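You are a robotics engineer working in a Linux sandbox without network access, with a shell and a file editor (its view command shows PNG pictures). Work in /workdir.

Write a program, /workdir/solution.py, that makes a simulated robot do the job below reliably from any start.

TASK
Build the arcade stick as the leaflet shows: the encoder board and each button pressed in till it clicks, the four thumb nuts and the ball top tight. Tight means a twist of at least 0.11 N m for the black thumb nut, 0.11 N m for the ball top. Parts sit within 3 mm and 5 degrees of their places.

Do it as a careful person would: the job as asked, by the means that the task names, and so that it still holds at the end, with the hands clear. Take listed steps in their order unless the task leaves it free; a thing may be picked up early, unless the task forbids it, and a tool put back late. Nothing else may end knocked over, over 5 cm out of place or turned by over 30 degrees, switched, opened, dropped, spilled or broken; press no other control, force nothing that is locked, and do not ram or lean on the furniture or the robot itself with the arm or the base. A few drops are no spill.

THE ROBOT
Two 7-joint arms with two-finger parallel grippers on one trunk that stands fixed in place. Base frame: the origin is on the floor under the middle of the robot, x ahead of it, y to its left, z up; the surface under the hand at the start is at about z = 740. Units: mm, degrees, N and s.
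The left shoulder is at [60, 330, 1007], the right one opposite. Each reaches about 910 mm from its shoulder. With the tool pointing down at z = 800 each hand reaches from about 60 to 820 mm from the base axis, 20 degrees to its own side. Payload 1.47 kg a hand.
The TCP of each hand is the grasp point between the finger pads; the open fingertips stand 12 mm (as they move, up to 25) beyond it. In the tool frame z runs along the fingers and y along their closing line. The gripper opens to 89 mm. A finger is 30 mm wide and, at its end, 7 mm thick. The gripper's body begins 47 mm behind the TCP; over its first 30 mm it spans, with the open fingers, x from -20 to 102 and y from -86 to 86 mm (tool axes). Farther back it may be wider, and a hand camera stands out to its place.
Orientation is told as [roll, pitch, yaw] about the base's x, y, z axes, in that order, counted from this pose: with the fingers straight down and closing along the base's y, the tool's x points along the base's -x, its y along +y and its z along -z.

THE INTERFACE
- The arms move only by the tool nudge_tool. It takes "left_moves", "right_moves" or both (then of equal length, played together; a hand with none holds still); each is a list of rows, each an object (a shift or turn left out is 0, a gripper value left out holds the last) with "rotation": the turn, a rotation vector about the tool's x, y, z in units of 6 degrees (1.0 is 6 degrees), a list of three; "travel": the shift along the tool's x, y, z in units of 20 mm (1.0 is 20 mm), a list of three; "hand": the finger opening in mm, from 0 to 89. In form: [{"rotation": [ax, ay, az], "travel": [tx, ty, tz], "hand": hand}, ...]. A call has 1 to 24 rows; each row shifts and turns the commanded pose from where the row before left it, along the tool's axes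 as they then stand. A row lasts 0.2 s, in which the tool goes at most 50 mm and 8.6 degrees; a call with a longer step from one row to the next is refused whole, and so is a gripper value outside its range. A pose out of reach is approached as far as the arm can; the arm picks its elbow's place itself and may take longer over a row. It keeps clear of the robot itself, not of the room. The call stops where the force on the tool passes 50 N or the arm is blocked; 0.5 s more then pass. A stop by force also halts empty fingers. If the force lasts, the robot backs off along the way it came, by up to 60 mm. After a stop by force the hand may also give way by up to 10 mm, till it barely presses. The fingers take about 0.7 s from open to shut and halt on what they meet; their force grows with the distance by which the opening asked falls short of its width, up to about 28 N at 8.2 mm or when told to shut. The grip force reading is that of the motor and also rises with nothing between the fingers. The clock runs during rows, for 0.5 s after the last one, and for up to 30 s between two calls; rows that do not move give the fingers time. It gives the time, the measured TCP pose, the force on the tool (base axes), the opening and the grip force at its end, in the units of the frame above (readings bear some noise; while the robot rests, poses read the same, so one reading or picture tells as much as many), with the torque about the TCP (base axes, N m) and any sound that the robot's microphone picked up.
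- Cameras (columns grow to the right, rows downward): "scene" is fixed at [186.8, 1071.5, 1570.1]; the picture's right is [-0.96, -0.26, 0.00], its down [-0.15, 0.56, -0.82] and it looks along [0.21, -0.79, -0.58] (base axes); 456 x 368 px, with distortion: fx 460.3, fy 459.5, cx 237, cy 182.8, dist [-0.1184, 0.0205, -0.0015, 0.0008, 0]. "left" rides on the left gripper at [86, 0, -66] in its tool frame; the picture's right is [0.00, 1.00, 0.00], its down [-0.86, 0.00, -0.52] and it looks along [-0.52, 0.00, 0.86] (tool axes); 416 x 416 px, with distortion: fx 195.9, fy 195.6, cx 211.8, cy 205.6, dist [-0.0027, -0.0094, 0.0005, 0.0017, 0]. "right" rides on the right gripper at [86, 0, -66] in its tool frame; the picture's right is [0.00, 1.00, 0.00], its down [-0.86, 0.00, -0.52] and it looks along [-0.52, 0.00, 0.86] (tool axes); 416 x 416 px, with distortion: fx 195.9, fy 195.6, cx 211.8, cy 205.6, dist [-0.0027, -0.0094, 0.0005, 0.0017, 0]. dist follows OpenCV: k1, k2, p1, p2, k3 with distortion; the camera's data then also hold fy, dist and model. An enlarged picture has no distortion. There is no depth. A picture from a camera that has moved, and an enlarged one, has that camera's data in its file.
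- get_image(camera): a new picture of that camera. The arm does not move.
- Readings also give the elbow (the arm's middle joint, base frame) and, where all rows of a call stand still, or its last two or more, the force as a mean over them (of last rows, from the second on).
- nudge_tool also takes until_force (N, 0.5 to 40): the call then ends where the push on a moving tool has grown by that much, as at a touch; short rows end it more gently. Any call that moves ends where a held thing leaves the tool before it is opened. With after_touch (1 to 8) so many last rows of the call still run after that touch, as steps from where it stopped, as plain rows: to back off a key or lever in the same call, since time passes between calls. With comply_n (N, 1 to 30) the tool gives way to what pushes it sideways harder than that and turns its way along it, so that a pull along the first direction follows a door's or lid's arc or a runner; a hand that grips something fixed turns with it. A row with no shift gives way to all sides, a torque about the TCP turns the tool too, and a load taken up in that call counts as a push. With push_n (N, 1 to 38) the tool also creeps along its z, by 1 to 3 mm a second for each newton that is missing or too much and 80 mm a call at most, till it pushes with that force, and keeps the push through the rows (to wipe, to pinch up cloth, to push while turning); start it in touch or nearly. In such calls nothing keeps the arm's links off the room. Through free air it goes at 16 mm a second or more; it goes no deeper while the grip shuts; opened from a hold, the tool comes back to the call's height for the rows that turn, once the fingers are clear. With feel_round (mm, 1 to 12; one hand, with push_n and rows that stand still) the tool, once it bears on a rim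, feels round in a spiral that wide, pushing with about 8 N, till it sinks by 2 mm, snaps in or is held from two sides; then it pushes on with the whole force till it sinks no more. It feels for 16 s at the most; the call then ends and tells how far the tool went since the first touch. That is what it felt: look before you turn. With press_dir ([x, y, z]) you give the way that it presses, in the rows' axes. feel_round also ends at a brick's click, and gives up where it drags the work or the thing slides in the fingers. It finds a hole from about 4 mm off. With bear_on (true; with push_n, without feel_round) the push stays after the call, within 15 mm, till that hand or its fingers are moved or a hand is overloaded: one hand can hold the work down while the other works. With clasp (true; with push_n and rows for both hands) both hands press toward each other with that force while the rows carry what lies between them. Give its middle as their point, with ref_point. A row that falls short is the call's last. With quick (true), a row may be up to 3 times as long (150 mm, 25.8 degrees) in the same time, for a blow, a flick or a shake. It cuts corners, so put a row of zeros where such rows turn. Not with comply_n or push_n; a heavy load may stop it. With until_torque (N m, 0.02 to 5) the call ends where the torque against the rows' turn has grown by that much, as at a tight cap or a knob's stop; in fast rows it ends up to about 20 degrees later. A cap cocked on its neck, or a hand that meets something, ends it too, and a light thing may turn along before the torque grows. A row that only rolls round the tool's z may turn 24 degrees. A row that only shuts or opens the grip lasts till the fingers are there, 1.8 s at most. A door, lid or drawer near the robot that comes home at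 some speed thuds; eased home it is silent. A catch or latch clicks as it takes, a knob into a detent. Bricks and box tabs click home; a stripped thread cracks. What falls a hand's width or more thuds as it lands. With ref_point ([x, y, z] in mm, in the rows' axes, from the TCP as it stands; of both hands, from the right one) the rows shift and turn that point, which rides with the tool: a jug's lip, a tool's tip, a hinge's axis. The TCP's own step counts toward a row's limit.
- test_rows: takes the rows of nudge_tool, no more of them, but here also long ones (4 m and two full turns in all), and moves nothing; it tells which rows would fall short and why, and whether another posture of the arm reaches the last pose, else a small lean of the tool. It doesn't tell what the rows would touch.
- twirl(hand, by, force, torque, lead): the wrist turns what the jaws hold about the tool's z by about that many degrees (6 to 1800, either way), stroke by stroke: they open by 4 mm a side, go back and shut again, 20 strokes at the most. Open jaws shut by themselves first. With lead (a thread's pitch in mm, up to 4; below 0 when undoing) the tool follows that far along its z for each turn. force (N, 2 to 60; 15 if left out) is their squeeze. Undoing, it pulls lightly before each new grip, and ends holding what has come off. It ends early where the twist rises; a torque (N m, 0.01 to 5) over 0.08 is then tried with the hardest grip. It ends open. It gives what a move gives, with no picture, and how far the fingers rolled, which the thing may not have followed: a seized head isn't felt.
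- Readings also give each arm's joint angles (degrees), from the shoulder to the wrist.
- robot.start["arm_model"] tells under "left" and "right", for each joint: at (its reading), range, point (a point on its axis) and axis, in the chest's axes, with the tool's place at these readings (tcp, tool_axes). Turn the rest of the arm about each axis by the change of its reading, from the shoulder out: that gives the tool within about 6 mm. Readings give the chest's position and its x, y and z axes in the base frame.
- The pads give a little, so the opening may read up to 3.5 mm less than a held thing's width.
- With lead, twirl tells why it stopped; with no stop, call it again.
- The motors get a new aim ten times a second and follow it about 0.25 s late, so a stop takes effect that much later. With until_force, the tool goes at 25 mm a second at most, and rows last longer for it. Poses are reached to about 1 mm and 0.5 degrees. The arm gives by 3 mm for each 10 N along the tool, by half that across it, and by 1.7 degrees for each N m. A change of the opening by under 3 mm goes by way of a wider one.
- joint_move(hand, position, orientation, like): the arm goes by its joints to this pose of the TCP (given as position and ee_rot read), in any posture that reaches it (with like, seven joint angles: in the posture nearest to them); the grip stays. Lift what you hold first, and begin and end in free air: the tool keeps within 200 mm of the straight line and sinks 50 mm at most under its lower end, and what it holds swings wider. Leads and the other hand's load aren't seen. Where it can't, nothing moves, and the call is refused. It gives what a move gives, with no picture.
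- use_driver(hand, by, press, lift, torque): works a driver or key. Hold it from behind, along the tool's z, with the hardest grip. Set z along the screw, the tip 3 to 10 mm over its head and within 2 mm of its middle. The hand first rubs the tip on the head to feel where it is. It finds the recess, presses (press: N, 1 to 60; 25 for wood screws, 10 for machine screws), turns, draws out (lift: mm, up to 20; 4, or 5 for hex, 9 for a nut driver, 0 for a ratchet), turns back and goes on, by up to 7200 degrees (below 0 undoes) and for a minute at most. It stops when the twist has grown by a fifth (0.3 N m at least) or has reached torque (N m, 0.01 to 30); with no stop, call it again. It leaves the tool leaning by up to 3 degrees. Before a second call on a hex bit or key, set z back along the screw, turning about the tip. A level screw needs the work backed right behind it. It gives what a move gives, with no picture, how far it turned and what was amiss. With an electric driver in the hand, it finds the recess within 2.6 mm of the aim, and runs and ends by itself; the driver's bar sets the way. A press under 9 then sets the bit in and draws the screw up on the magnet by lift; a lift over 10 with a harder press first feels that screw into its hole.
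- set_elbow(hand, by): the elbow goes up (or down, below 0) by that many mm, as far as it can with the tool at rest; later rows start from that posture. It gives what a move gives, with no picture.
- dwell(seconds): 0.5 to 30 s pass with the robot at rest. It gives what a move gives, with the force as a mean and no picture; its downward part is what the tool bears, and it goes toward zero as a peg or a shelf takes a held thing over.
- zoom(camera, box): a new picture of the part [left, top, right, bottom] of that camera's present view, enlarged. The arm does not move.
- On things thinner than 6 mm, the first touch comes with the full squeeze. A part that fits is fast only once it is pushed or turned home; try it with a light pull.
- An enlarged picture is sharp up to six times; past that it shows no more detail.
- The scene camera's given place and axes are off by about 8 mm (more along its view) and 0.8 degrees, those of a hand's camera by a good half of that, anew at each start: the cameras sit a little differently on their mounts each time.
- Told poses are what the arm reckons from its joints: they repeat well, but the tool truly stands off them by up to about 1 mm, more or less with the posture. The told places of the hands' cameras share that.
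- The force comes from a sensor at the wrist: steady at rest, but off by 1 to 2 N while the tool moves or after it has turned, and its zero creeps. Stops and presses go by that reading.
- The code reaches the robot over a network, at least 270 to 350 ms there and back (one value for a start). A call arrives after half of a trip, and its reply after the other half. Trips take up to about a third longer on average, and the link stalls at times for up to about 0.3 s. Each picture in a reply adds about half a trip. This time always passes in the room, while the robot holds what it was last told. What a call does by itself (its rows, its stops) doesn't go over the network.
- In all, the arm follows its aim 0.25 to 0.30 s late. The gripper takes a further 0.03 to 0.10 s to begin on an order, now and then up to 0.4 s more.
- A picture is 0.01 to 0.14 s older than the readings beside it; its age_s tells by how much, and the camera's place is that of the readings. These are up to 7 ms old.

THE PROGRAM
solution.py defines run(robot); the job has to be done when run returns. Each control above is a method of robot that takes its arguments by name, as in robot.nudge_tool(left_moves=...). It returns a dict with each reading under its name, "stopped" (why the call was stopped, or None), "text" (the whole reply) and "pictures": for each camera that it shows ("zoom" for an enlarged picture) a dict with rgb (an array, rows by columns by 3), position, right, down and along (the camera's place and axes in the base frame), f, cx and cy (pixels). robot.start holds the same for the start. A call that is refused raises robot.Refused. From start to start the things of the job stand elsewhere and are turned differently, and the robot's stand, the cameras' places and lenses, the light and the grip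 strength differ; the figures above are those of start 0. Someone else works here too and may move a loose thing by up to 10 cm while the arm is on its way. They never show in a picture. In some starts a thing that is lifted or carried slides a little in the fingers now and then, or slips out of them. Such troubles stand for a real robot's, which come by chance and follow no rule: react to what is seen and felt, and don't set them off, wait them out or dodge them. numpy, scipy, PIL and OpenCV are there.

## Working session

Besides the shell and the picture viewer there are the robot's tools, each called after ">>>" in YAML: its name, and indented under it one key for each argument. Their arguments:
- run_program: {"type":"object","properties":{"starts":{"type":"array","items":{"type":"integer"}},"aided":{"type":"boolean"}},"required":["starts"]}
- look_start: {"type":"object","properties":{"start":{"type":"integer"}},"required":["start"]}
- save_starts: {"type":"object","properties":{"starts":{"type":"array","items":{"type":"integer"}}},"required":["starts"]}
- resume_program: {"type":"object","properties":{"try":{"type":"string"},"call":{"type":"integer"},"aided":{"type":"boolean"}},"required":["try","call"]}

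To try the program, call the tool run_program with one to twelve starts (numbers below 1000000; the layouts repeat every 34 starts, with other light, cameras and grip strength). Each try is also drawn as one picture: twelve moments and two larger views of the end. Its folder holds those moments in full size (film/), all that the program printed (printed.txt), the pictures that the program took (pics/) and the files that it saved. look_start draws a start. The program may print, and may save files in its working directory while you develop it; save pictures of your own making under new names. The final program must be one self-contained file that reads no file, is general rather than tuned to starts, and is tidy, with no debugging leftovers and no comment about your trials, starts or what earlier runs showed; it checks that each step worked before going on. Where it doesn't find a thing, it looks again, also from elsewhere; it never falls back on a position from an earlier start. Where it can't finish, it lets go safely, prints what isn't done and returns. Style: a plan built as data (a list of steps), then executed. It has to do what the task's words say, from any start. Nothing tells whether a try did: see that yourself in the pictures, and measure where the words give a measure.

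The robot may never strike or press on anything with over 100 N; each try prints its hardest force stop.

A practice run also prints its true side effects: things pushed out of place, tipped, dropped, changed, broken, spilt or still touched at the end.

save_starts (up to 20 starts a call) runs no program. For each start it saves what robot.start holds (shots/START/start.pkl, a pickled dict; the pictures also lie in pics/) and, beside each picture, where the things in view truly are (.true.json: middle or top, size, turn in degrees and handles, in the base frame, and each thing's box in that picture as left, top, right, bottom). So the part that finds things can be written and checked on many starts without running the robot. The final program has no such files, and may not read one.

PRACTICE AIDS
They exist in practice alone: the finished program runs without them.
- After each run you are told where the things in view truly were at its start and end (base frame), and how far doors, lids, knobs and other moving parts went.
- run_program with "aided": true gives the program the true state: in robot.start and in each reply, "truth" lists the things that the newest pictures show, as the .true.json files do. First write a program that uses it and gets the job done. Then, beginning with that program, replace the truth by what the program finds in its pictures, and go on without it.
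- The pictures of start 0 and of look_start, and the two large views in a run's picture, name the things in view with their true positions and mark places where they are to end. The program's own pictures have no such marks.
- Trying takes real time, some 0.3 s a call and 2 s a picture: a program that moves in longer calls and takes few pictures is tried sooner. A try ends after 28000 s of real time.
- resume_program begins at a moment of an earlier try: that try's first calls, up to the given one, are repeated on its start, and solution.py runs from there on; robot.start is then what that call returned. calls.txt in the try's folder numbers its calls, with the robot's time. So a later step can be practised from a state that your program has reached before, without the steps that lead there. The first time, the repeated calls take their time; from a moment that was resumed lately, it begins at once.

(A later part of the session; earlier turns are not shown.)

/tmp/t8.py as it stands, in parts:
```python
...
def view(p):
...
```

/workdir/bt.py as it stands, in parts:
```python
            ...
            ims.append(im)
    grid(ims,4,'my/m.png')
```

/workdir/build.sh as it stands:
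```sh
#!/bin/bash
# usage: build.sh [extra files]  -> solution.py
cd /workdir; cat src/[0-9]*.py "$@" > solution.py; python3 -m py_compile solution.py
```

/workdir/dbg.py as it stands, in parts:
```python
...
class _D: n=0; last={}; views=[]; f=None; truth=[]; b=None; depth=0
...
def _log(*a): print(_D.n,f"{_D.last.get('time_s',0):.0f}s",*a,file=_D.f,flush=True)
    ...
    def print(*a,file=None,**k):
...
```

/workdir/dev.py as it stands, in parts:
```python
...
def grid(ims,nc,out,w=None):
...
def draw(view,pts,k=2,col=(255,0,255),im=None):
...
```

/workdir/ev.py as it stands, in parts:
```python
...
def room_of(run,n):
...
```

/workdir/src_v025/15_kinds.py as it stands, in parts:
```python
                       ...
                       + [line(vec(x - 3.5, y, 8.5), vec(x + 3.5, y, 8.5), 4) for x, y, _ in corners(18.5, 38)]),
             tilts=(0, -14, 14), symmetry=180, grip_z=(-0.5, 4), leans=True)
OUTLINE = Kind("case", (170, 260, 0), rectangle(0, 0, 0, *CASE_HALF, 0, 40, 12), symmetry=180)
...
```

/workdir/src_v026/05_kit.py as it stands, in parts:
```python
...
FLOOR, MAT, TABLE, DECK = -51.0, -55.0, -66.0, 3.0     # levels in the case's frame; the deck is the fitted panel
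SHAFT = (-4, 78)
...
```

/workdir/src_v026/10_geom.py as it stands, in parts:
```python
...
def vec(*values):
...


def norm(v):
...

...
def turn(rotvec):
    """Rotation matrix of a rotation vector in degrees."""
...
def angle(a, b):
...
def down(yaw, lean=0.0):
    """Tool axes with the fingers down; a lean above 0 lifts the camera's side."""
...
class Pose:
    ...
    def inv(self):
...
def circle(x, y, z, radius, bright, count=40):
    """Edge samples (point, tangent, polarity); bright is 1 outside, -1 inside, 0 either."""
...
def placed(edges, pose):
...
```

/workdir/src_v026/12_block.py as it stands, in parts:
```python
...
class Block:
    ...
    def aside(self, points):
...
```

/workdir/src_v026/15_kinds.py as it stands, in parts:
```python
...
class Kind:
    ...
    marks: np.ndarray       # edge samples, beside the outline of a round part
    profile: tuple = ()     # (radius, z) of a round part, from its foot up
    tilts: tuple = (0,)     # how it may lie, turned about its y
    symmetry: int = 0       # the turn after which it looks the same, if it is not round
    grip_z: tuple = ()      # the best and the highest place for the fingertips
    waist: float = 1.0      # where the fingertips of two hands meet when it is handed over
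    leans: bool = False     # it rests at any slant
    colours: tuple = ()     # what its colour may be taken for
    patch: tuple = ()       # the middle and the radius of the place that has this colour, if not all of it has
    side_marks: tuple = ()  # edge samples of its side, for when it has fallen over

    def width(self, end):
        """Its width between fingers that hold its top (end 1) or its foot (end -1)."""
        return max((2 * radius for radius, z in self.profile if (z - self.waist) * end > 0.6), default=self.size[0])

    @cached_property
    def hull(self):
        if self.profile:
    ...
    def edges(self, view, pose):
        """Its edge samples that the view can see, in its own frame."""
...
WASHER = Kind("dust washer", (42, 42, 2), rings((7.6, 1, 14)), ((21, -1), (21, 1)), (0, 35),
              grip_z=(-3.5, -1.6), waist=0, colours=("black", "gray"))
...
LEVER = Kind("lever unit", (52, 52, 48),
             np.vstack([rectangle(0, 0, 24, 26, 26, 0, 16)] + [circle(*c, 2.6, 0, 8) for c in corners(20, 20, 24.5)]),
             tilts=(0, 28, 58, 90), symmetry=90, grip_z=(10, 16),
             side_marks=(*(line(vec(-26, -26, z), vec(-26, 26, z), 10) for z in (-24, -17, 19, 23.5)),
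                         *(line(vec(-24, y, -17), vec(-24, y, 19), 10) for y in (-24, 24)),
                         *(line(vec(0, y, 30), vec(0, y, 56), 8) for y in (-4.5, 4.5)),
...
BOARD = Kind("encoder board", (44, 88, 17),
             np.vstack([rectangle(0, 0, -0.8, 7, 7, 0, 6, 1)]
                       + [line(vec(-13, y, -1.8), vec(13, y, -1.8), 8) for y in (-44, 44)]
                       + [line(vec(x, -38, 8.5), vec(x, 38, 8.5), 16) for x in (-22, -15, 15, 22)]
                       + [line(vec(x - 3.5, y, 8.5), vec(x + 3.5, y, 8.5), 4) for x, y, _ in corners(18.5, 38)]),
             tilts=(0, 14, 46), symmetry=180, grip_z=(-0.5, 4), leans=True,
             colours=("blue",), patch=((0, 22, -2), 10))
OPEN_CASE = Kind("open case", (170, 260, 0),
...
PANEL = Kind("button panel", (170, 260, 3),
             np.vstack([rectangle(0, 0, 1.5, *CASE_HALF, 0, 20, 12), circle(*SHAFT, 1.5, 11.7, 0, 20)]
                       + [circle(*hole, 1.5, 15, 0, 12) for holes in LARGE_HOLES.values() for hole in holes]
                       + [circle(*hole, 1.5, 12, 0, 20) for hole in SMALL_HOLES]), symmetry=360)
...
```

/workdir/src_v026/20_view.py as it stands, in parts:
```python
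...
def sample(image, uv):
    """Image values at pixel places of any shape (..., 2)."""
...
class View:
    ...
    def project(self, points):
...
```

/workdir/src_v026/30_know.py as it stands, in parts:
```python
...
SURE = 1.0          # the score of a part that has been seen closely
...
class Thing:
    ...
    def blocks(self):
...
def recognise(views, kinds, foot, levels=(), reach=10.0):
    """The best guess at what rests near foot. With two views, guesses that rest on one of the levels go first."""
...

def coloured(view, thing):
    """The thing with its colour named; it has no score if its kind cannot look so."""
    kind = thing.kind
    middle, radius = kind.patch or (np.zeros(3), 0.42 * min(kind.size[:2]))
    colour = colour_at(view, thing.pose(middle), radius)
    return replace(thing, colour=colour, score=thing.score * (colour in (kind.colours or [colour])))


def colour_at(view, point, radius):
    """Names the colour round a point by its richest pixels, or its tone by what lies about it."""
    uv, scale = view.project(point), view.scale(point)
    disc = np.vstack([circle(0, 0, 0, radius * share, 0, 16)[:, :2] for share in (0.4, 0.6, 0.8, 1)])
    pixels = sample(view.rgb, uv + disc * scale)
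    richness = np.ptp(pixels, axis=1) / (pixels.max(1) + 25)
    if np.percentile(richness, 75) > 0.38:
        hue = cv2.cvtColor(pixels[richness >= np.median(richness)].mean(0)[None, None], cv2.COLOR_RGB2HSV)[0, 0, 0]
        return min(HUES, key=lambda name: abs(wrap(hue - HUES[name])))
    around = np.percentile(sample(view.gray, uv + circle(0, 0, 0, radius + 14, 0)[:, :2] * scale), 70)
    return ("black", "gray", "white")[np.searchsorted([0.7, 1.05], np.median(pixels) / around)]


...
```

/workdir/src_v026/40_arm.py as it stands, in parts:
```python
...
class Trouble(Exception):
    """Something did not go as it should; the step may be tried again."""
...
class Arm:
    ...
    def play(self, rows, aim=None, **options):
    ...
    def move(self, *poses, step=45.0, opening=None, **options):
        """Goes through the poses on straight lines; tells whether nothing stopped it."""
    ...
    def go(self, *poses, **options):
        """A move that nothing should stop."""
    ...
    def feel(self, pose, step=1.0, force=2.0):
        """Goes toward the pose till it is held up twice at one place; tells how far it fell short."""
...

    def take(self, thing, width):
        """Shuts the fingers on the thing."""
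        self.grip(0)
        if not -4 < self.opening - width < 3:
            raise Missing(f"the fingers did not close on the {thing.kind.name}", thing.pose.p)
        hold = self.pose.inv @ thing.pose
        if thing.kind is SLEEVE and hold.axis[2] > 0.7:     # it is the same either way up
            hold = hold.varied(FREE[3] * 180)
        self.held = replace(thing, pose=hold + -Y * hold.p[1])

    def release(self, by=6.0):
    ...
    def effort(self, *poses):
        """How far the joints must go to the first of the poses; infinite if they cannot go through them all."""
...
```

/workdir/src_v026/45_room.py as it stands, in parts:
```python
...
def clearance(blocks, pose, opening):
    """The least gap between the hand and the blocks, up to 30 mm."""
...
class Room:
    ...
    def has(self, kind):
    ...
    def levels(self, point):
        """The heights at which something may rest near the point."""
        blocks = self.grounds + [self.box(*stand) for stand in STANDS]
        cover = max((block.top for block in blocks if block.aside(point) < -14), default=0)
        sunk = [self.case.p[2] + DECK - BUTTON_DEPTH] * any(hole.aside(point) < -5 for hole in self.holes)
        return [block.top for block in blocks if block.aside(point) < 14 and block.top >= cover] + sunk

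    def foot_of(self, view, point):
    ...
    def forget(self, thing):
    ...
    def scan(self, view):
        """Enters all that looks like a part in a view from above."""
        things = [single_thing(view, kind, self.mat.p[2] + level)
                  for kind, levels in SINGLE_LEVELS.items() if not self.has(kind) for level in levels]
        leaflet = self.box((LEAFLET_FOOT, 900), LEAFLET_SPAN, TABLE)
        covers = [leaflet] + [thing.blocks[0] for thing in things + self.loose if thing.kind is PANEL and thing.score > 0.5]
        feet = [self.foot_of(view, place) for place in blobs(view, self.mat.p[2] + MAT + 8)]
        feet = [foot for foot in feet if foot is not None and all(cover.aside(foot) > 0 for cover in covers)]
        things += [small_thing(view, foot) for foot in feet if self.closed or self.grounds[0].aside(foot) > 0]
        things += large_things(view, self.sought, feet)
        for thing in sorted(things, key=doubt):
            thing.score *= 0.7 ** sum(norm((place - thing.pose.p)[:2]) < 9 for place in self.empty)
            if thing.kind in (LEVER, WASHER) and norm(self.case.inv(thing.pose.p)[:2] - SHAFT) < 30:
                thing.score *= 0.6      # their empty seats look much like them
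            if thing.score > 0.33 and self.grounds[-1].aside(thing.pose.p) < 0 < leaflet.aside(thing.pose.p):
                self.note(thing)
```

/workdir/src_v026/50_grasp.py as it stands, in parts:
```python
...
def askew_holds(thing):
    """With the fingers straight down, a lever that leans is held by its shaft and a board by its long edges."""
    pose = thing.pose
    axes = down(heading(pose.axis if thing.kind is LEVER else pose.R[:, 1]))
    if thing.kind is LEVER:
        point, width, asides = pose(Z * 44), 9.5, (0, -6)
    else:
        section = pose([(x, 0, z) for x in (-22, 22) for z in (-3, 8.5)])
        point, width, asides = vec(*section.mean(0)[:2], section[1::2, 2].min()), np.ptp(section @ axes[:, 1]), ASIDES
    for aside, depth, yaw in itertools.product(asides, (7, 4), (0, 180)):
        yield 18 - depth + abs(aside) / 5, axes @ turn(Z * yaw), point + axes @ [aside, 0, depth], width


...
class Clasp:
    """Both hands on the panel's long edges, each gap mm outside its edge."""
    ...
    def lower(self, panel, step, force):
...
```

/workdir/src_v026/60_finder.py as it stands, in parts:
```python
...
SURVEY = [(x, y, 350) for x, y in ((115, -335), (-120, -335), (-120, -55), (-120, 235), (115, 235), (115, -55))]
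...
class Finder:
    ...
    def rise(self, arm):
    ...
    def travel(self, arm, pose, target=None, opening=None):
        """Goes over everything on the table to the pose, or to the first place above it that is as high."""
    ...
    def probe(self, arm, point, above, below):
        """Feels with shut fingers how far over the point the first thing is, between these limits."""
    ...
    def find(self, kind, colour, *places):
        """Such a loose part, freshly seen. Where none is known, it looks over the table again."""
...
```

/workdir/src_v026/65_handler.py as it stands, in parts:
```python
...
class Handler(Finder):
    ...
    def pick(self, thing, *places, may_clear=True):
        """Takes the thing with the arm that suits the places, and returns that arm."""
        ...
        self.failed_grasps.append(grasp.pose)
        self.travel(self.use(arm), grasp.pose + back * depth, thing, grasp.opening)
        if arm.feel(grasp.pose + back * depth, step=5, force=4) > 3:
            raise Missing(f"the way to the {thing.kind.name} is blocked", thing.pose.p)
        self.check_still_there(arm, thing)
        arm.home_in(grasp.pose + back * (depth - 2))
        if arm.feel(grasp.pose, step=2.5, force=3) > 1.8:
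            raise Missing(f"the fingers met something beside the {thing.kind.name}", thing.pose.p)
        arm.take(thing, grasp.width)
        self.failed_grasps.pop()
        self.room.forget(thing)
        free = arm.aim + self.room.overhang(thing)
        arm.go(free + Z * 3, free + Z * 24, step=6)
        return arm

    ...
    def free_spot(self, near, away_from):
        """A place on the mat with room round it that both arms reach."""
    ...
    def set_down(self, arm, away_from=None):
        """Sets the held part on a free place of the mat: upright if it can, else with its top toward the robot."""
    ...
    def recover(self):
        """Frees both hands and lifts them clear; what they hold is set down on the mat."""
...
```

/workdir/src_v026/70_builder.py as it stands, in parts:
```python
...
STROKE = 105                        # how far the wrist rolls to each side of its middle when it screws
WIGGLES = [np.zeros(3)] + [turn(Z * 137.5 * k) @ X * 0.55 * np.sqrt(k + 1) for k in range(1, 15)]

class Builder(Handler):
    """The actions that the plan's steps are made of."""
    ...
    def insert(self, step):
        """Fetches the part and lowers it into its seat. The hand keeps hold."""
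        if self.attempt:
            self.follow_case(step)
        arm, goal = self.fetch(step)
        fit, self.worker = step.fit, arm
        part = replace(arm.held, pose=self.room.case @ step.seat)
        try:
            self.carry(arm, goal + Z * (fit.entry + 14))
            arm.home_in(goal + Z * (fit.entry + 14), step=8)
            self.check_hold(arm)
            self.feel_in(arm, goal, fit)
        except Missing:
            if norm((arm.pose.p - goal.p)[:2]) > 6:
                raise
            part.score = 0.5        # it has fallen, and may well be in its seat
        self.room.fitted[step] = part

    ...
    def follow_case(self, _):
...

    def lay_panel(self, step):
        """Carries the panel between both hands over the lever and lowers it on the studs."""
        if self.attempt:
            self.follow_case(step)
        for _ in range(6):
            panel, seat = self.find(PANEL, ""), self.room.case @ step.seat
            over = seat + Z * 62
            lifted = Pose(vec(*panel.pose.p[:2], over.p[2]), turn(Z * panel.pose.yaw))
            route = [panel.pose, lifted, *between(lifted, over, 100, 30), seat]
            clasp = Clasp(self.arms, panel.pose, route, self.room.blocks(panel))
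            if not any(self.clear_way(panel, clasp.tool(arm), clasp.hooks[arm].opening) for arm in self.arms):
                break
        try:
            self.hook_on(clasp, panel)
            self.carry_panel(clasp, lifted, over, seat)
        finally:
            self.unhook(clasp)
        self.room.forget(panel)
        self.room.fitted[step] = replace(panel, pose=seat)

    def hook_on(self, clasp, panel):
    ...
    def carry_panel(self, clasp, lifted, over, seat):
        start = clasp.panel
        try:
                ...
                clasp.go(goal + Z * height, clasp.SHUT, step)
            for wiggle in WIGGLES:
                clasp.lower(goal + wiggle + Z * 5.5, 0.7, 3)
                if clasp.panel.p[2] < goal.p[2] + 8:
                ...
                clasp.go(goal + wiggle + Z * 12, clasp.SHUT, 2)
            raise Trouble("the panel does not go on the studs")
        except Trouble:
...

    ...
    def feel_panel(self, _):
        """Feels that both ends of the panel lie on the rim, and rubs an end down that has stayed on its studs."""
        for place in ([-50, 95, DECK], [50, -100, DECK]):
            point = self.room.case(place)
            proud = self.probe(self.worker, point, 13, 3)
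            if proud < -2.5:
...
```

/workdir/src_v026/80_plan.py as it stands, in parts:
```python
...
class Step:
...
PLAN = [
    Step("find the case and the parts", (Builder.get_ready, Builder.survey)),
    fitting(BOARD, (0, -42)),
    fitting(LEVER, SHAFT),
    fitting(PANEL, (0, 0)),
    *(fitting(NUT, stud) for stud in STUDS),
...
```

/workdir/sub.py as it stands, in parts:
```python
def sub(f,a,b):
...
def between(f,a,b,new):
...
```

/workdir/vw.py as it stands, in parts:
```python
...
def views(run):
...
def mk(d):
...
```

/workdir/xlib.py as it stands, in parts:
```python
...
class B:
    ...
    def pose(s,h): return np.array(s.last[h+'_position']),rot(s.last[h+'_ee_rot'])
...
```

```bash
cd /workdir; for r in 024 025 026; do echo -n "$r: "; grep -h "end cpu" runs/${r}_*/log.txt | awk '{printf "%s/%s ", $1,$NF}'; echo; done; ls -l --time-style=full-iso runs/026_*/calls.txt | awk '{print $7,$9}' | cut -c1-8,19- | sort | tr '\n' ' '; nproc; cat sub.py sims.sh; cat sim.py | head -30
```

```text
024: 1778/652 361/105 845/83 1057/730 318/88 982/89 2320/690 265/78 335/118 1152/221 889/81 382/96 
025: 926/183 755/272 654/585 1508/299 1579/349 1525/251 1767/348 1534/202 1208/228 2125/698 634/270 2369/1192 
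026: 366/436 455/544 712/579 984/454 255/720 283/739 305/723 323/283 420/485 670/285 448/571 972/578 
00:00:00 runs/026_start0/calls.txt 00:00:00 runs/026_start1/calls.txt 00:00:00 runs/026_start18/calls.txt 00:00:00 runs/026_start19/calls.txt 00:00:00 runs/026_start20/calls.txt 00:00:00 runs/026_start23/calls.txt 00:00:00 runs/026_start25/calls.txt 00:00:00 runs/026_start26/calls.txt 00:00:00 runs/026_start27/calls.txt 00:00:00 runs/026_start29/calls.txt 00:00:00 runs/026_start30/calls.txt 00:00:00 runs/026_start31/calls.txt 2
def sub(f,a,b):
    f='/workdir/src/'+f+'.py'; s=open(f).read(); assert s.count(a)==1,(f,a,s.count(a)); open(f,'w').write(s.replace(a,b))
def between(f,a,b,new):
    f='/workdir/src/'+f+'.py'; s=open(f).read(); i=s.index(a); j=s.index(b,i+1) if b else len(s); open(f,'w').write(s[:i]+new+s[j:])
#!/bin/bash
# sims.sh slip N... : offline runs two at a time
export OMP_NUM_THREADS=1 OPENBLAS_NUM_THREADS=1; p=$1; shift
echo "$@" | tr ' ' '\n' | xargs -P2 -I{} sh -c "timeout 270 python3 sim.py {} $p {} $X 2>&1 | tail -4 | cut -c1-200"
for n in "$@"; do echo "- $n"; grep -hE '!!|CRASH|BUMP|NOIK|SIM' runs/sim$n/log.txt | grep -v 'slipped out' | sed -E 's/\| stopped in row.*//; s/ +/ /g' | cut -c1-130 | head -${H:-14}; done
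"""crude offline stand-in (renderer + contacts) to exercise all code paths: sim.py N [slip prob] [seed] [extra files]"""
from dev import *
import json,os,time,dev
KS={'lever unit':LEVER,'button panel':PANEL,'shaft sleeve':SLEEVE,'dust washer':WASHER,'encoder board':BOARD,'black thumb nut':NUT,'large button':LARGE}
COL=dict(red=(210,40,35),yellow=(215,180,30),green=(30,150,55),blue=(35,75,200),white=(235,235,235),black=(40,40,42))
class Sim:
    class Refused(Exception): pass
    def __init__(s,n,slip,seed):
        s.rng=np.random.default_rng(seed); s.slip=slip; s.start=pickle.load(open(f'/workdir/shots/{n}/start.pkl','rb')); s.st=dict(s.start); s.t=0
        s.A={k:Arm(s,k) for k in('left','right')}
        T=json.load(open(glob.glob(f'/workdir/shots/{n}/pics/*scene.true.json')[0]))['things']
        s.case=Pose([vec(*t['centre'][:2],806)+[25,-290,0] for t in T if 'panel' in t['name']][0]); s.room=Room(s.case,list(s.A.values()))
        for a in s.A.values(): a.chain.corner=vec(-1e4,-1e4); a.obj=None
        cols=[c for c in LARGE_HOLES for _ in (0,1)]; s.T=[]
        for t in T:
            k=KS[t['name']]; R=turn(Z*(t['yaw']+(90 if k in(BOARD,PANEL) else 0)))@turn(Y*t['tilt']*(k is not BOARD))
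            s.T.append(Thing(k,Pose(vec(*t['centre'])+Z*(k is PANEL)*.5,R),cols.pop() if k is LARGE else 'black',1.))
        for k,c in [(LARGE,c) for c in cols]+[(SMALL,'white')]*2+[(BALL,'red')]:
            while True:
                p=s.case([s.rng.uniform(-170,120),s.rng.uniform(-380,-170),0])
                if all(norm((p-t.pose.p)[:2])>60 for t in s.T) and len(s.room.levels(p))==1: break
            s.T.append(Thing(k,Pose(p,Rotation.random(random_state=seed).as_matrix() if k is BALL and seed%2 else np.eye(3)),c,1.))
        for t in s.T:
            t.state=0
            if t.kind is not PANEL: s.drop(t)
    def seat(s,t,tol=1.2):
        for st in FULL:
            if st.kind is t.kind and norm((s.case(st.seat.p)-t.pose(Z*-17*(t.kind is BALL)))[:2])<tol and t.pose.axis[2]>.98: return st
    def support(s,t):
        st=s.seat(t)
```

```bash
cd /workdir && export OMP_NUM_THREADS=1 OPENBLAS_NUM_THREADS=1 && cat > e.py <<'E'
from sub import *
sub('15_kinds','''    patch: tuple = ()       # the middle and the radius of the place that has this colour, if not all of it has
''','')
sub('15_kinds','''leans=True,
             colours=("blue",), patch=((0, 22, -2), 10))''','leans=True)')
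sub('15_kinds','tilts=(0, 28, 58, 90)','tilts=(0, 26, 58, 90, 110, 132)')
between('30_know','def coloured','def colour_at','''def coloured(view, thing):
    """The thing with its colour named; it loses its score if its kind cannot look so."""
    kind = thing.kind
    if kind is BOARD:
        return replace(thing, score=thing.score * (1 if shows_chip(view, thing.pose) else 0.7))
    colour = colour_at(view, thing.pose.p, 0.42 * min(kind.size[:2]))
    return replace(thing, colour=colour, score=thing.score * (colour in (kind.colours or [colour])))


def shows_chip(view, board):
    """Whether the board's middle is dark and its ends are blue, if only palely where they shine."""
    spots = (view.project(board(circle(0, y, -1.5, 4, 0, 8)[:, :3])) for y in (0, -24, 24))
    chip, *ends = (np.median(sample(view.rgb, spot), axis=0) for spot in spots)
    return all(blue > max(1.12 * red, 1.7 * chip[2]) for red, _, blue in ends)


''')
sub('50_grasp','''        yield 18 - depth + abs(aside) / 5, axes @ turn(Z * yaw), point + axes @ [aside, 0, depth], width''',
'''        cost = 18 - depth + abs(aside) / 5 + 10 * thing.lies
        yield cost, axes @ turn(Z * yaw), point + axes @ [aside, 0, depth], width''')
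sub('40_arm','''    def take(self, thing, width):''','''    def pinch_up(self, thing, width):
        """Lifts a flat thing a little with a light grip, pressing down lest the fingers ride over it."""
        self.play([{}, {}, {"hand": width - 3.0}], push_n=10)
        start = self.pose
        self.go(self.aim + Z * 5, step=2)
        return replace(thing, pose=thing.pose + (self.pose.p - start.p))

    def take(self, thing, width):''')
sub('65_handler','''        arm.take(thing, grasp.width)
''','''        lies_flat = thing.kind is WASHER and grasp.gap < 0
        arm.take(arm.pinch_up(thing, grasp.width) if lies_flat else thing, grasp.width)
''')
between('70_builder','            for wiggle in WIGGLES:\n                clasp.lower','            raise Trouble("the panel does not go on','''            for wiggle, low_enough in zip(WIGGLES, np.linspace(9.3, 13.5, 8)):
                clasp.lower(goal + wiggle + Z * 5.5, 0.7, 3)
                if clasp.panel.p[2] < goal.p[2] + low_enough:
                    return
                clasp.go(goal + wiggle + Z * 12.5, clasp.SHUT, 2)
''')
between('70_builder','    def lay_panel','        for _ in range(6):','''    def lay_panel(self, step):
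        """Lays the panel on the case, unless it has stayed there from an attempt that was given up."""
        if self.attempt:
            self.follow_case(step)
        seat = self.room.case @ step.seat
        if not self.attempt or self.probe(self.worker, self.room.case(PANEL_ENDS[0]), 13, 3) < -2.5:
            self.bring_panel(seat)
        self.room.loose = [thing for thing in self.room.loose if thing.kind is not PANEL]
        self.room.fitted[step] = Thing(PANEL, seat, score=SURE)

    def bring_panel(self, seat):
        """Carries the panel between both hands over the lever and lowers it on the studs."""
''')
sub('70_builder','''            panel, seat = self.find(PANEL, ""), self.room.case @ step.seat
            over = seat + Z * 62
''','''            panel, over = self.find(PANEL, ""), seat + Z * 62
''')
sub('70_builder','''        self.room.forget(panel)
        self.room.fitted[step] = replace(panel, pose=seat)
''','')
sub('70_builder','''        for place in ([-50, 95, DECK], [50, -100, DECK]):
            point = self.room.case(place)
''','''        for point in self.room.case(PANEL_ENDS):
''')
sub('70_builder','''WIGGLES = [''','''PANEL_ENDS = ((-50, 95, DECK), (50, -100, DECK))
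WIGGLES = [''')
E
python3 e.py; cat > t.py <<'E'
from ev import *
for s,ns in ((20,(126,127,128,132,136)),(23,(165,187,189)),(25,(165,175,177,179))):
    run=f'026_start{s}'; V=views(run)
    for n in ns:
        if n not in V: continue
        v=mk(V[n]); room=room_of(run,n); room.sought=LEVER; room.loose=[]; t0=time.time()
        tr=[(t['centre'],t['tilt']) for t in V[n]['truth'] if 'lever' in t['name']]
        if v.f>600:
            p=room.case(vec(*SHAFT,-50)) if s==20 else vec(*tr[0][0][:2],752)
            o=[recognise([v],[LEVER],p,reach=r) for r in (16,26)]
        else:
            room.scan(v); o=[t for t in room.loose if t.kind is LEVER]
        print(s,n,round(v.f),tr,[(t.pose(Z*22).round(),round(angle(t.pose.axis,Z)),round(t.score,2)) for t in o],round(time.time()-t0))
E
timeout 550 python3 t.py
```

```text
20 128 498 [([440.0, 144.0, 813.0], 23)] [] 10
20 132 302 [([440.0, 144.0, 813.0], 23)] [(array([493., 160., 801.]), 0, np.float64(0.38))] 49
20 136 341 [([440.0, 144.0, 813.0], 23)] [(array([376., 158., 801.]), 0, np.float64(0.43)), (array([492., 157., 801.]), 0, np.float64(0.37))] 32
23 165 504 [([567.0, -9.0, 772.0], 132)] [] 21
23 187 341 [([567.0, -9.0, 772.0], 132)] [(array([567.,  -9., 772.]), 132, np.float64(0.61)), (array([645.,  11., 786.]), 0, np.float64(0.43)), (array([ 556., -163.,  786.]), 0, np.float64(0.36))] 32
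23 189 531 [([567.0, -9.0, 772.0], 132)] [] 18
25 165 287 [([495.0, 18.0, 781.0], 111)] [(array([495.,  19., 780.]), 110, np.float64(0.63)), (array([477., 127., 786.]), 0, np.float64(0.33)), (array([539., -46., 801.]), 0, np.float64(0.33))] 55
25 175 341 [([495.0, 18.0, 781.0], 111)] [(array([496.,  17., 780.]), 110, np.float64(0.6)), (array([478., 126., 786.]), 0, np.float64(0.36))] 42
25 177 475 [([495.0, 18.0, 781.0], 111)] [(array([496.,  17., 780.]), 110, np.float64(0.48))] 17
25 179 625 [([495.0, 18.0, 781.0], 111)] [(array([493.,  35., 798.]), 0, np.float64(0.3)), (array([495.,  22., 777.]), 110, np.float64(0.5))] 4
```

```bash
cd /workdir && export OMP_NUM_THREADS=1 OPENBLAS_NUM_THREADS=1 && cat > t.py <<'E'
from ev import *
run='026_start20'; V=views(run); room=room_of(run,128); ims=[]
print([n for n in V if 115<n<140])
for n in (128,132,136):
    v=mk(V[n])
    for z in (-50,-40):
      for r in (16,26):
        t=recognise([v],[LEVER],room.case(vec(*SHAFT,z)),reach=r); print(n,z,r,t.pose(Z*22).round(),round(angle(t.pose.axis,Z)),round(t.score,2),t.foot)
    if n==128: ims.append(draw(v,placed(LEVER.edges(v,t.pose),t.pose),1))
grid(ims,1,'my/m.png',400)
E
timeout 550 python3 t.py
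```

```text
[117, 125, 128, 132, 136, 138]
128 -50 16 [450. 134. 782.] 90 0.28 [428.45 134.03 755.53]
128 -50 26 [450. 134. 782.] 90 0.28 [428.45 134.03 755.53]
128 -40 16 [440. 145. 812.] 0 0.36 [440.26 144.78 765.53]
128 -40 26 [440. 145. 812.] 0 0.36 [440.26 144.78 765.53]
132 -50 16 [441. 149. 802.] 0 0.39 [440.72 148.76 755.53]
132 -50 26 [440. 147. 802.] 0 0.38 [439.56 147.23 755.53]
132 -40 16 [441. 145. 812.] 0 0.39 [441.4  145.03 765.53]
132 -40 26 [441. 145. 812.] 0 0.39 [441.4  145.03 765.53]
136 -50 16 [440. 143. 802.] 0 0.33 [440.38 143.07 755.53]
136 -50 26 [440. 143. 802.] 0 0.33 [440.38 143.07 755.53]
136 -40 16 [441. 147. 812.] 0 0.38 [440.69 147.03 765.53]
136 -40 26 [441. 147. 812.] 0 0.38 [440.69 147.03 765.53]
```

View /workdir/my/m.png

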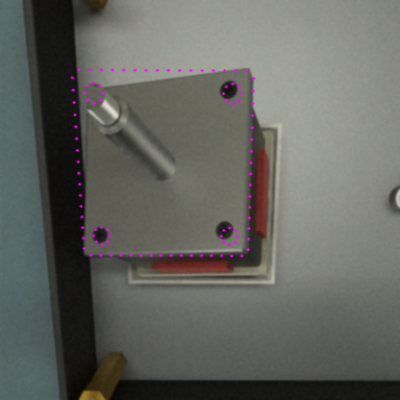

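```bash
cd /workdir && export OMP_NUM_THREADS=1 OPENBLAS_NUM_THREADS=1 && cat > e.py <<'E'
from sub import *
sub('45_room','''        return [block.top for block in blocks if block.aside(point) < 14 and block.top >= cover] + sunk
''','''        perched = [self.case.p[2] + FLOOR + 12] * (not self.has(LEVER) and self.at_shaft(point))
        return [block.top for block in blocks if block.aside(point) < 14 and block.top >= cover] + sunk + perched

    def at_shaft(self, point):
        return bool(norm(self.case.inv(point)[:2] - SHAFT) < 30)
''')
sub('45_room','''if thing.kind in (LEVER, WASHER) and norm(self.case.inv(thing.pose.p)[:2] - SHAFT) < 30:''','''if thing.kind in (LEVER, WASHER) and self.at_shaft(thing.pose.p):''')
sub('45_room','(not self.has(LEVER) and self.at_shaft(point))','(not self.closed and self.at_shaft(point))')
sub('70_builder','''            if norm((arm.pose.p - goal.p)[:2]) > 6:''','''            if norm((arm.pose.p - goal.p)[:2]) > (35 if step.kind in (LEVER, WASHER) else 6):''')
E
python3 e.py; cat > x_rec.py <<'E'

# practice only: lever tipped on its side, panel let go beside the studs, flat washer
_rng=np.random.default_rng()
def _tip(b,step):
    arm=b.pick(b.find(LEVER,'')); spot=b.free_spot(arm.pose.p,None)
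    for yaw in _rng.permutation(np.arange(0,360,30)):
        axes=turn(Z*yaw)@turn(Y*-62*np.sign(1))@down(180)@arm.held.pose.R
        goal=Pose(spot-Z*(LEVER.hull@axes[2]).min(),axes)@arm.held.pose.inv
        if arm.effort(goal+Z*90,goal)<np.inf and clearance(b.room.blocks(),goal,70)>0:
            try: b.travel(arm,goal+Z*40)
            except NoWay: continue
            arm.feel(goal+Z*2,step=4,force=4); arm.release(14); b.rise(arm); b.room.changed.append(spot); _log('!! TIPPED',yaw); return
    b.set_down(arm)
def _low(c,panel,step,force):
    c.go(c.panel+turn(Z*_rng.uniform(0,360))@X*2.6,c.SHUT,2); c.move(c.panel+Z*-8.5,c.SHUT,step,until_force=force); _log('!! OFFSET',c.panel.p-panel.p+Z*5.5)
    c.go(c.panel+Z*.5,c.OPEN+2,1); c.panel+=Z*-20
Clasp.lower=_low
def _w(b,step):
    for v in range(5):
        try: b.set_down(b.pick(b.find(WASHER,''))); _log('!! WOK')
        except Trouble as e: _log('!!',e); b.recover()
def _sv(b,s):
    for i in (0,2,4,5): b.scan(*SURVEY[i])
PLAN[0].actions=(Builder.get_ready,_sv)
PLAN[4:]=[Step('washer test',(_w,))]
PLAN.insert(2,Step('tip',(_tip,)))
E
X=x_rec.py H=14 ./sims.sh 0 18 26
```

```text
- 18
112 188s !! TIPPED 270
193 306s !! fit the lever unit at (-4, 78): the fingers did not close on the lever unit
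- 26
105 173s !! TIPPED 0
167 265s !! fit the lever unit at (-4, 78): the fingers did not close on the lever unit
```

```bash
cd /workdir && export OMP_NUM_THREADS=1 OPENBLAS_NUM_THREADS=1 && awk '$1>=100' runs/sim26/log.txt | cut -c1-150 | grep -v feel | head -40; sed -n 30,62p sim.py | cut -c1-220
```

```text
105 173s !! TIPPED 0
105 173s ===== fit the lever unit at (-4, 78) cpu 33
105 173s > scan 87.00 -240.00 290.00
108 177s > scan 0 -200 290
110 179s > scan 190 -200 290
112 182s > scan 0 -400 290
114 185s > scan 190 -400 290
118 191s inspect R <gray lever [ 706.2 -369.9  764. ] t0 0.33> -> None  
118 191s > scan -170 -200 290
120 194s > scan 0 0 290
122 196s > scan 190 0 290
125 202s > scan -170 -400 290
127 205s > scan -170 0 290
130 210s > scan 0 200 290
133 215s > scan 190 200 290
135 218s > scan -170 200 290
141 227s inspect L <black lever [358.6 221.8 779. ] t0 0.33> -> <blue lever [374.  208.  781.8] t3 0.33>  
141 227s > scan 0 370 290
147 235s inspect L <gray lever [502.9 453.7 775. ] t0 0.33> -> None  
147 235s > scan 190 370 290
149 238s > scan -170 370 290
155 246s inspect L <gray lever [302.4 453.8 775. ] t0 0.35> -> None  
155 246s > scan -120 235 350
161 254s inspect L <blue lever [368.7 224.9 779. ] t0 0.34> -> <blue lever [374.  209.3 780.2] t0 0.33>  
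161 254s best_grasp L <blue lever [374.  209.3 780.2] t0 1.00> -> G([373.9 209.1 812.8]y89.9t0 c0.0 gap5.6 o63)  
164 259s still (v164) [-0.   0.3  0. ] 0.34
167 265s !! fit the lever unit at (-4, 78): the fingers did not close on the lever unit
167 265s > recover 
174 272s > scan -59.06 104.27 290.00
182 284s inspect L <blue lever [374.  209.3 780.2] t0 1.00> -> <blue lever [376.2 208.8 783.3] t6 0.32>  
182 284s > scan -59.06 104.27 290.00
184 287s > scan 0 0 290
186 289s > scan -170 0 290
189 295s > scan 0 -200 290
191 297s > scan 0 200 290
194 303s > scan -170 -200 290
200 312s inspect L <black lever [358.6 -11.7 779. ] t0 0.33> -> <blue lever [374.7   1.1 781.6] t2 0.34>  
200 312s > scan -170 200 290
202 315s > scan 190 0 290
204 318s > scan 190 -200 290
        st=s.seat(t)
        if st: return s.case(st.seat.p)[2]+{NUT:4.5-t.state*.7/360,BALL:6-t.state/360,LARGE:1.3*(not t.state),SMALL:1.3*(not t.state)}.get(t.kind,0)
        st=s.seat(t,6)
        if st: return s.case(st.seat.p)[2]+st.fit.entry
        return max([0]+[b.top for b in s.room.grounds+[s.room.box(*x) for x in STANDS] if b.aside(t.pose.p)<0])+t.pose.p[2]-t.foot[2]
    def drop(s,t):
        if t.kind not in(BALL,BOARD,PANEL) and (t.kind.profile or t.lies): a=angle(t.pose.axis,Z); t.pose=Pose(t.pose.p,turn(Z*heading(t.pose.axis))@turn(Y*min(t.kind.tilts,key=lambda x:abs(x-a))))
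        t.pose=Pose(vec(*t.pose.p[:2],s.support(t)),t.pose.R)
        if t.kind is PANEL and s.seat(t): s.room.fitted[1]=t
    def set(s,a,pose,j=None):
        a.pose=pose; j=a.chain.solve(pose) if j is None else j
        if j is not None: a.joints=np.array(j)
        else:
            tool=a.chain.forward(a.joints)[0]; a.joints[6]+=np.sign(a.chain.axes[6]@a.chain.tool.axis)*turn_of(tool.R.T@pose.R)[2]; s.msg.append('NOIK')
        if a.obj: a.obj.pose=pose@a.hold
    def reply(s,dt,stopped=None,**k):
        s.t+=dt+.35
        for n,a in s.A.items(): s.st.update({n+'_position':a.pose.p.round(2).tolist(),n+'_ee_rot':roll_pitch_yaw(a.pose.R@TOOL_DOWN),n+'_joint angles':a.joints.round(1).tolist(),n+'_gripper_width':a.opening,n+'_elbow':a.
        return dict(s.st,time_s=s.t,stopped=stopped,text='\n'.join(list(dict.fromkeys(s.msg))+[stopped or '']),**k)
    def grip(s,a,w):
        if a.obj:
            if w>a.opening:
                t,a.obj=a.obj,None
                if all(b.obj is not t for b in s.A.values()):
                    if t.pose.p[2]-s.support(t)>25 and t.kind not in (BALL,BOARD): t.pose=Pose(t.pose.p+s.rng.normal(0,12,3),turn(Z*s.rng.uniform(0,360))@turn(Y*s.rng.choice(t.kind.tilts)))
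                    s.drop(t)
            else: return
        for t in s.T:
            h=a.pose.inv(t.hull); c=a.pose.inv(t.pose.p); end=-np.sign((a.pose.R.T@t.pose.axis)[2] if abs(t.pose.axis@a.pose.axis)>.6 else (a.pose.R.T@t.pose.axis)[0]*c[0]); wd=t.kind.width(1 if t.kind is BALL else end) 
            if t.kind is not PANEL and w<wd<a.opening and abs(c[1])<5 and h[:,0].min()<15 and h[:,0].max()>-15 and h[:,2].min()<fingertip(wd) and c[2]>-40:
                a.obj,a.hold,w=t,a.pose.inv@t.pose+-Y*c[1],wd; a.due=s.rng.uniform(40,250) if s.rng.random()<s.slip else 1e9; a.gone=0
        a.opening=w
    def maybe_slip(s,a,d):
```

```bash
cd /workdir && export OMP_NUM_THREADS=1 OPENBLAS_NUM_THREADS=1 && grep -v "PLAN.insert" x_rec.py > x_rec2.py && X=x_rec2.py H=14 ./sims.sh 0 18 26; ./build.sh dbg.py x_rec.py
```

```text
18 75s sim 413s unseated: ['button panel', 'shaft sleeve', 'dust washer', 'thumb nut', 'thumb nut', 'thumb nut', 'thumb nut', 'large button', 'large button', 'large button', 'large button', 'large but
26 76s sim 407s unseated: ['button panel', 'shaft sleeve', 'dust washer', 'thumb nut', 'thumb nut', 'thumb nut', 'thumb nut', 'large button', 'large button', 'large button', 'large button', 'large but
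- 18
158 248s !! OFFSET [ 2.41 -0.97 6.71]
168 269s !! fit the button panel at (0, 0): the panel is not on the case
261 409s !! fit the button panel at (0, 0): no button panel is to be found
263 413s !! not done: fit the button panel at (0, 0); washer test
- 26
152 243s !! OFFSET [-1.12 2.35 6.72]
162 264s !! fit the button panel at (0, 0): the panel is not on the case
255 403s !! fit the button panel at (0, 0): no button panel is to be found
257 407s !! not done: fit the button panel at (0, 0); washer test
```

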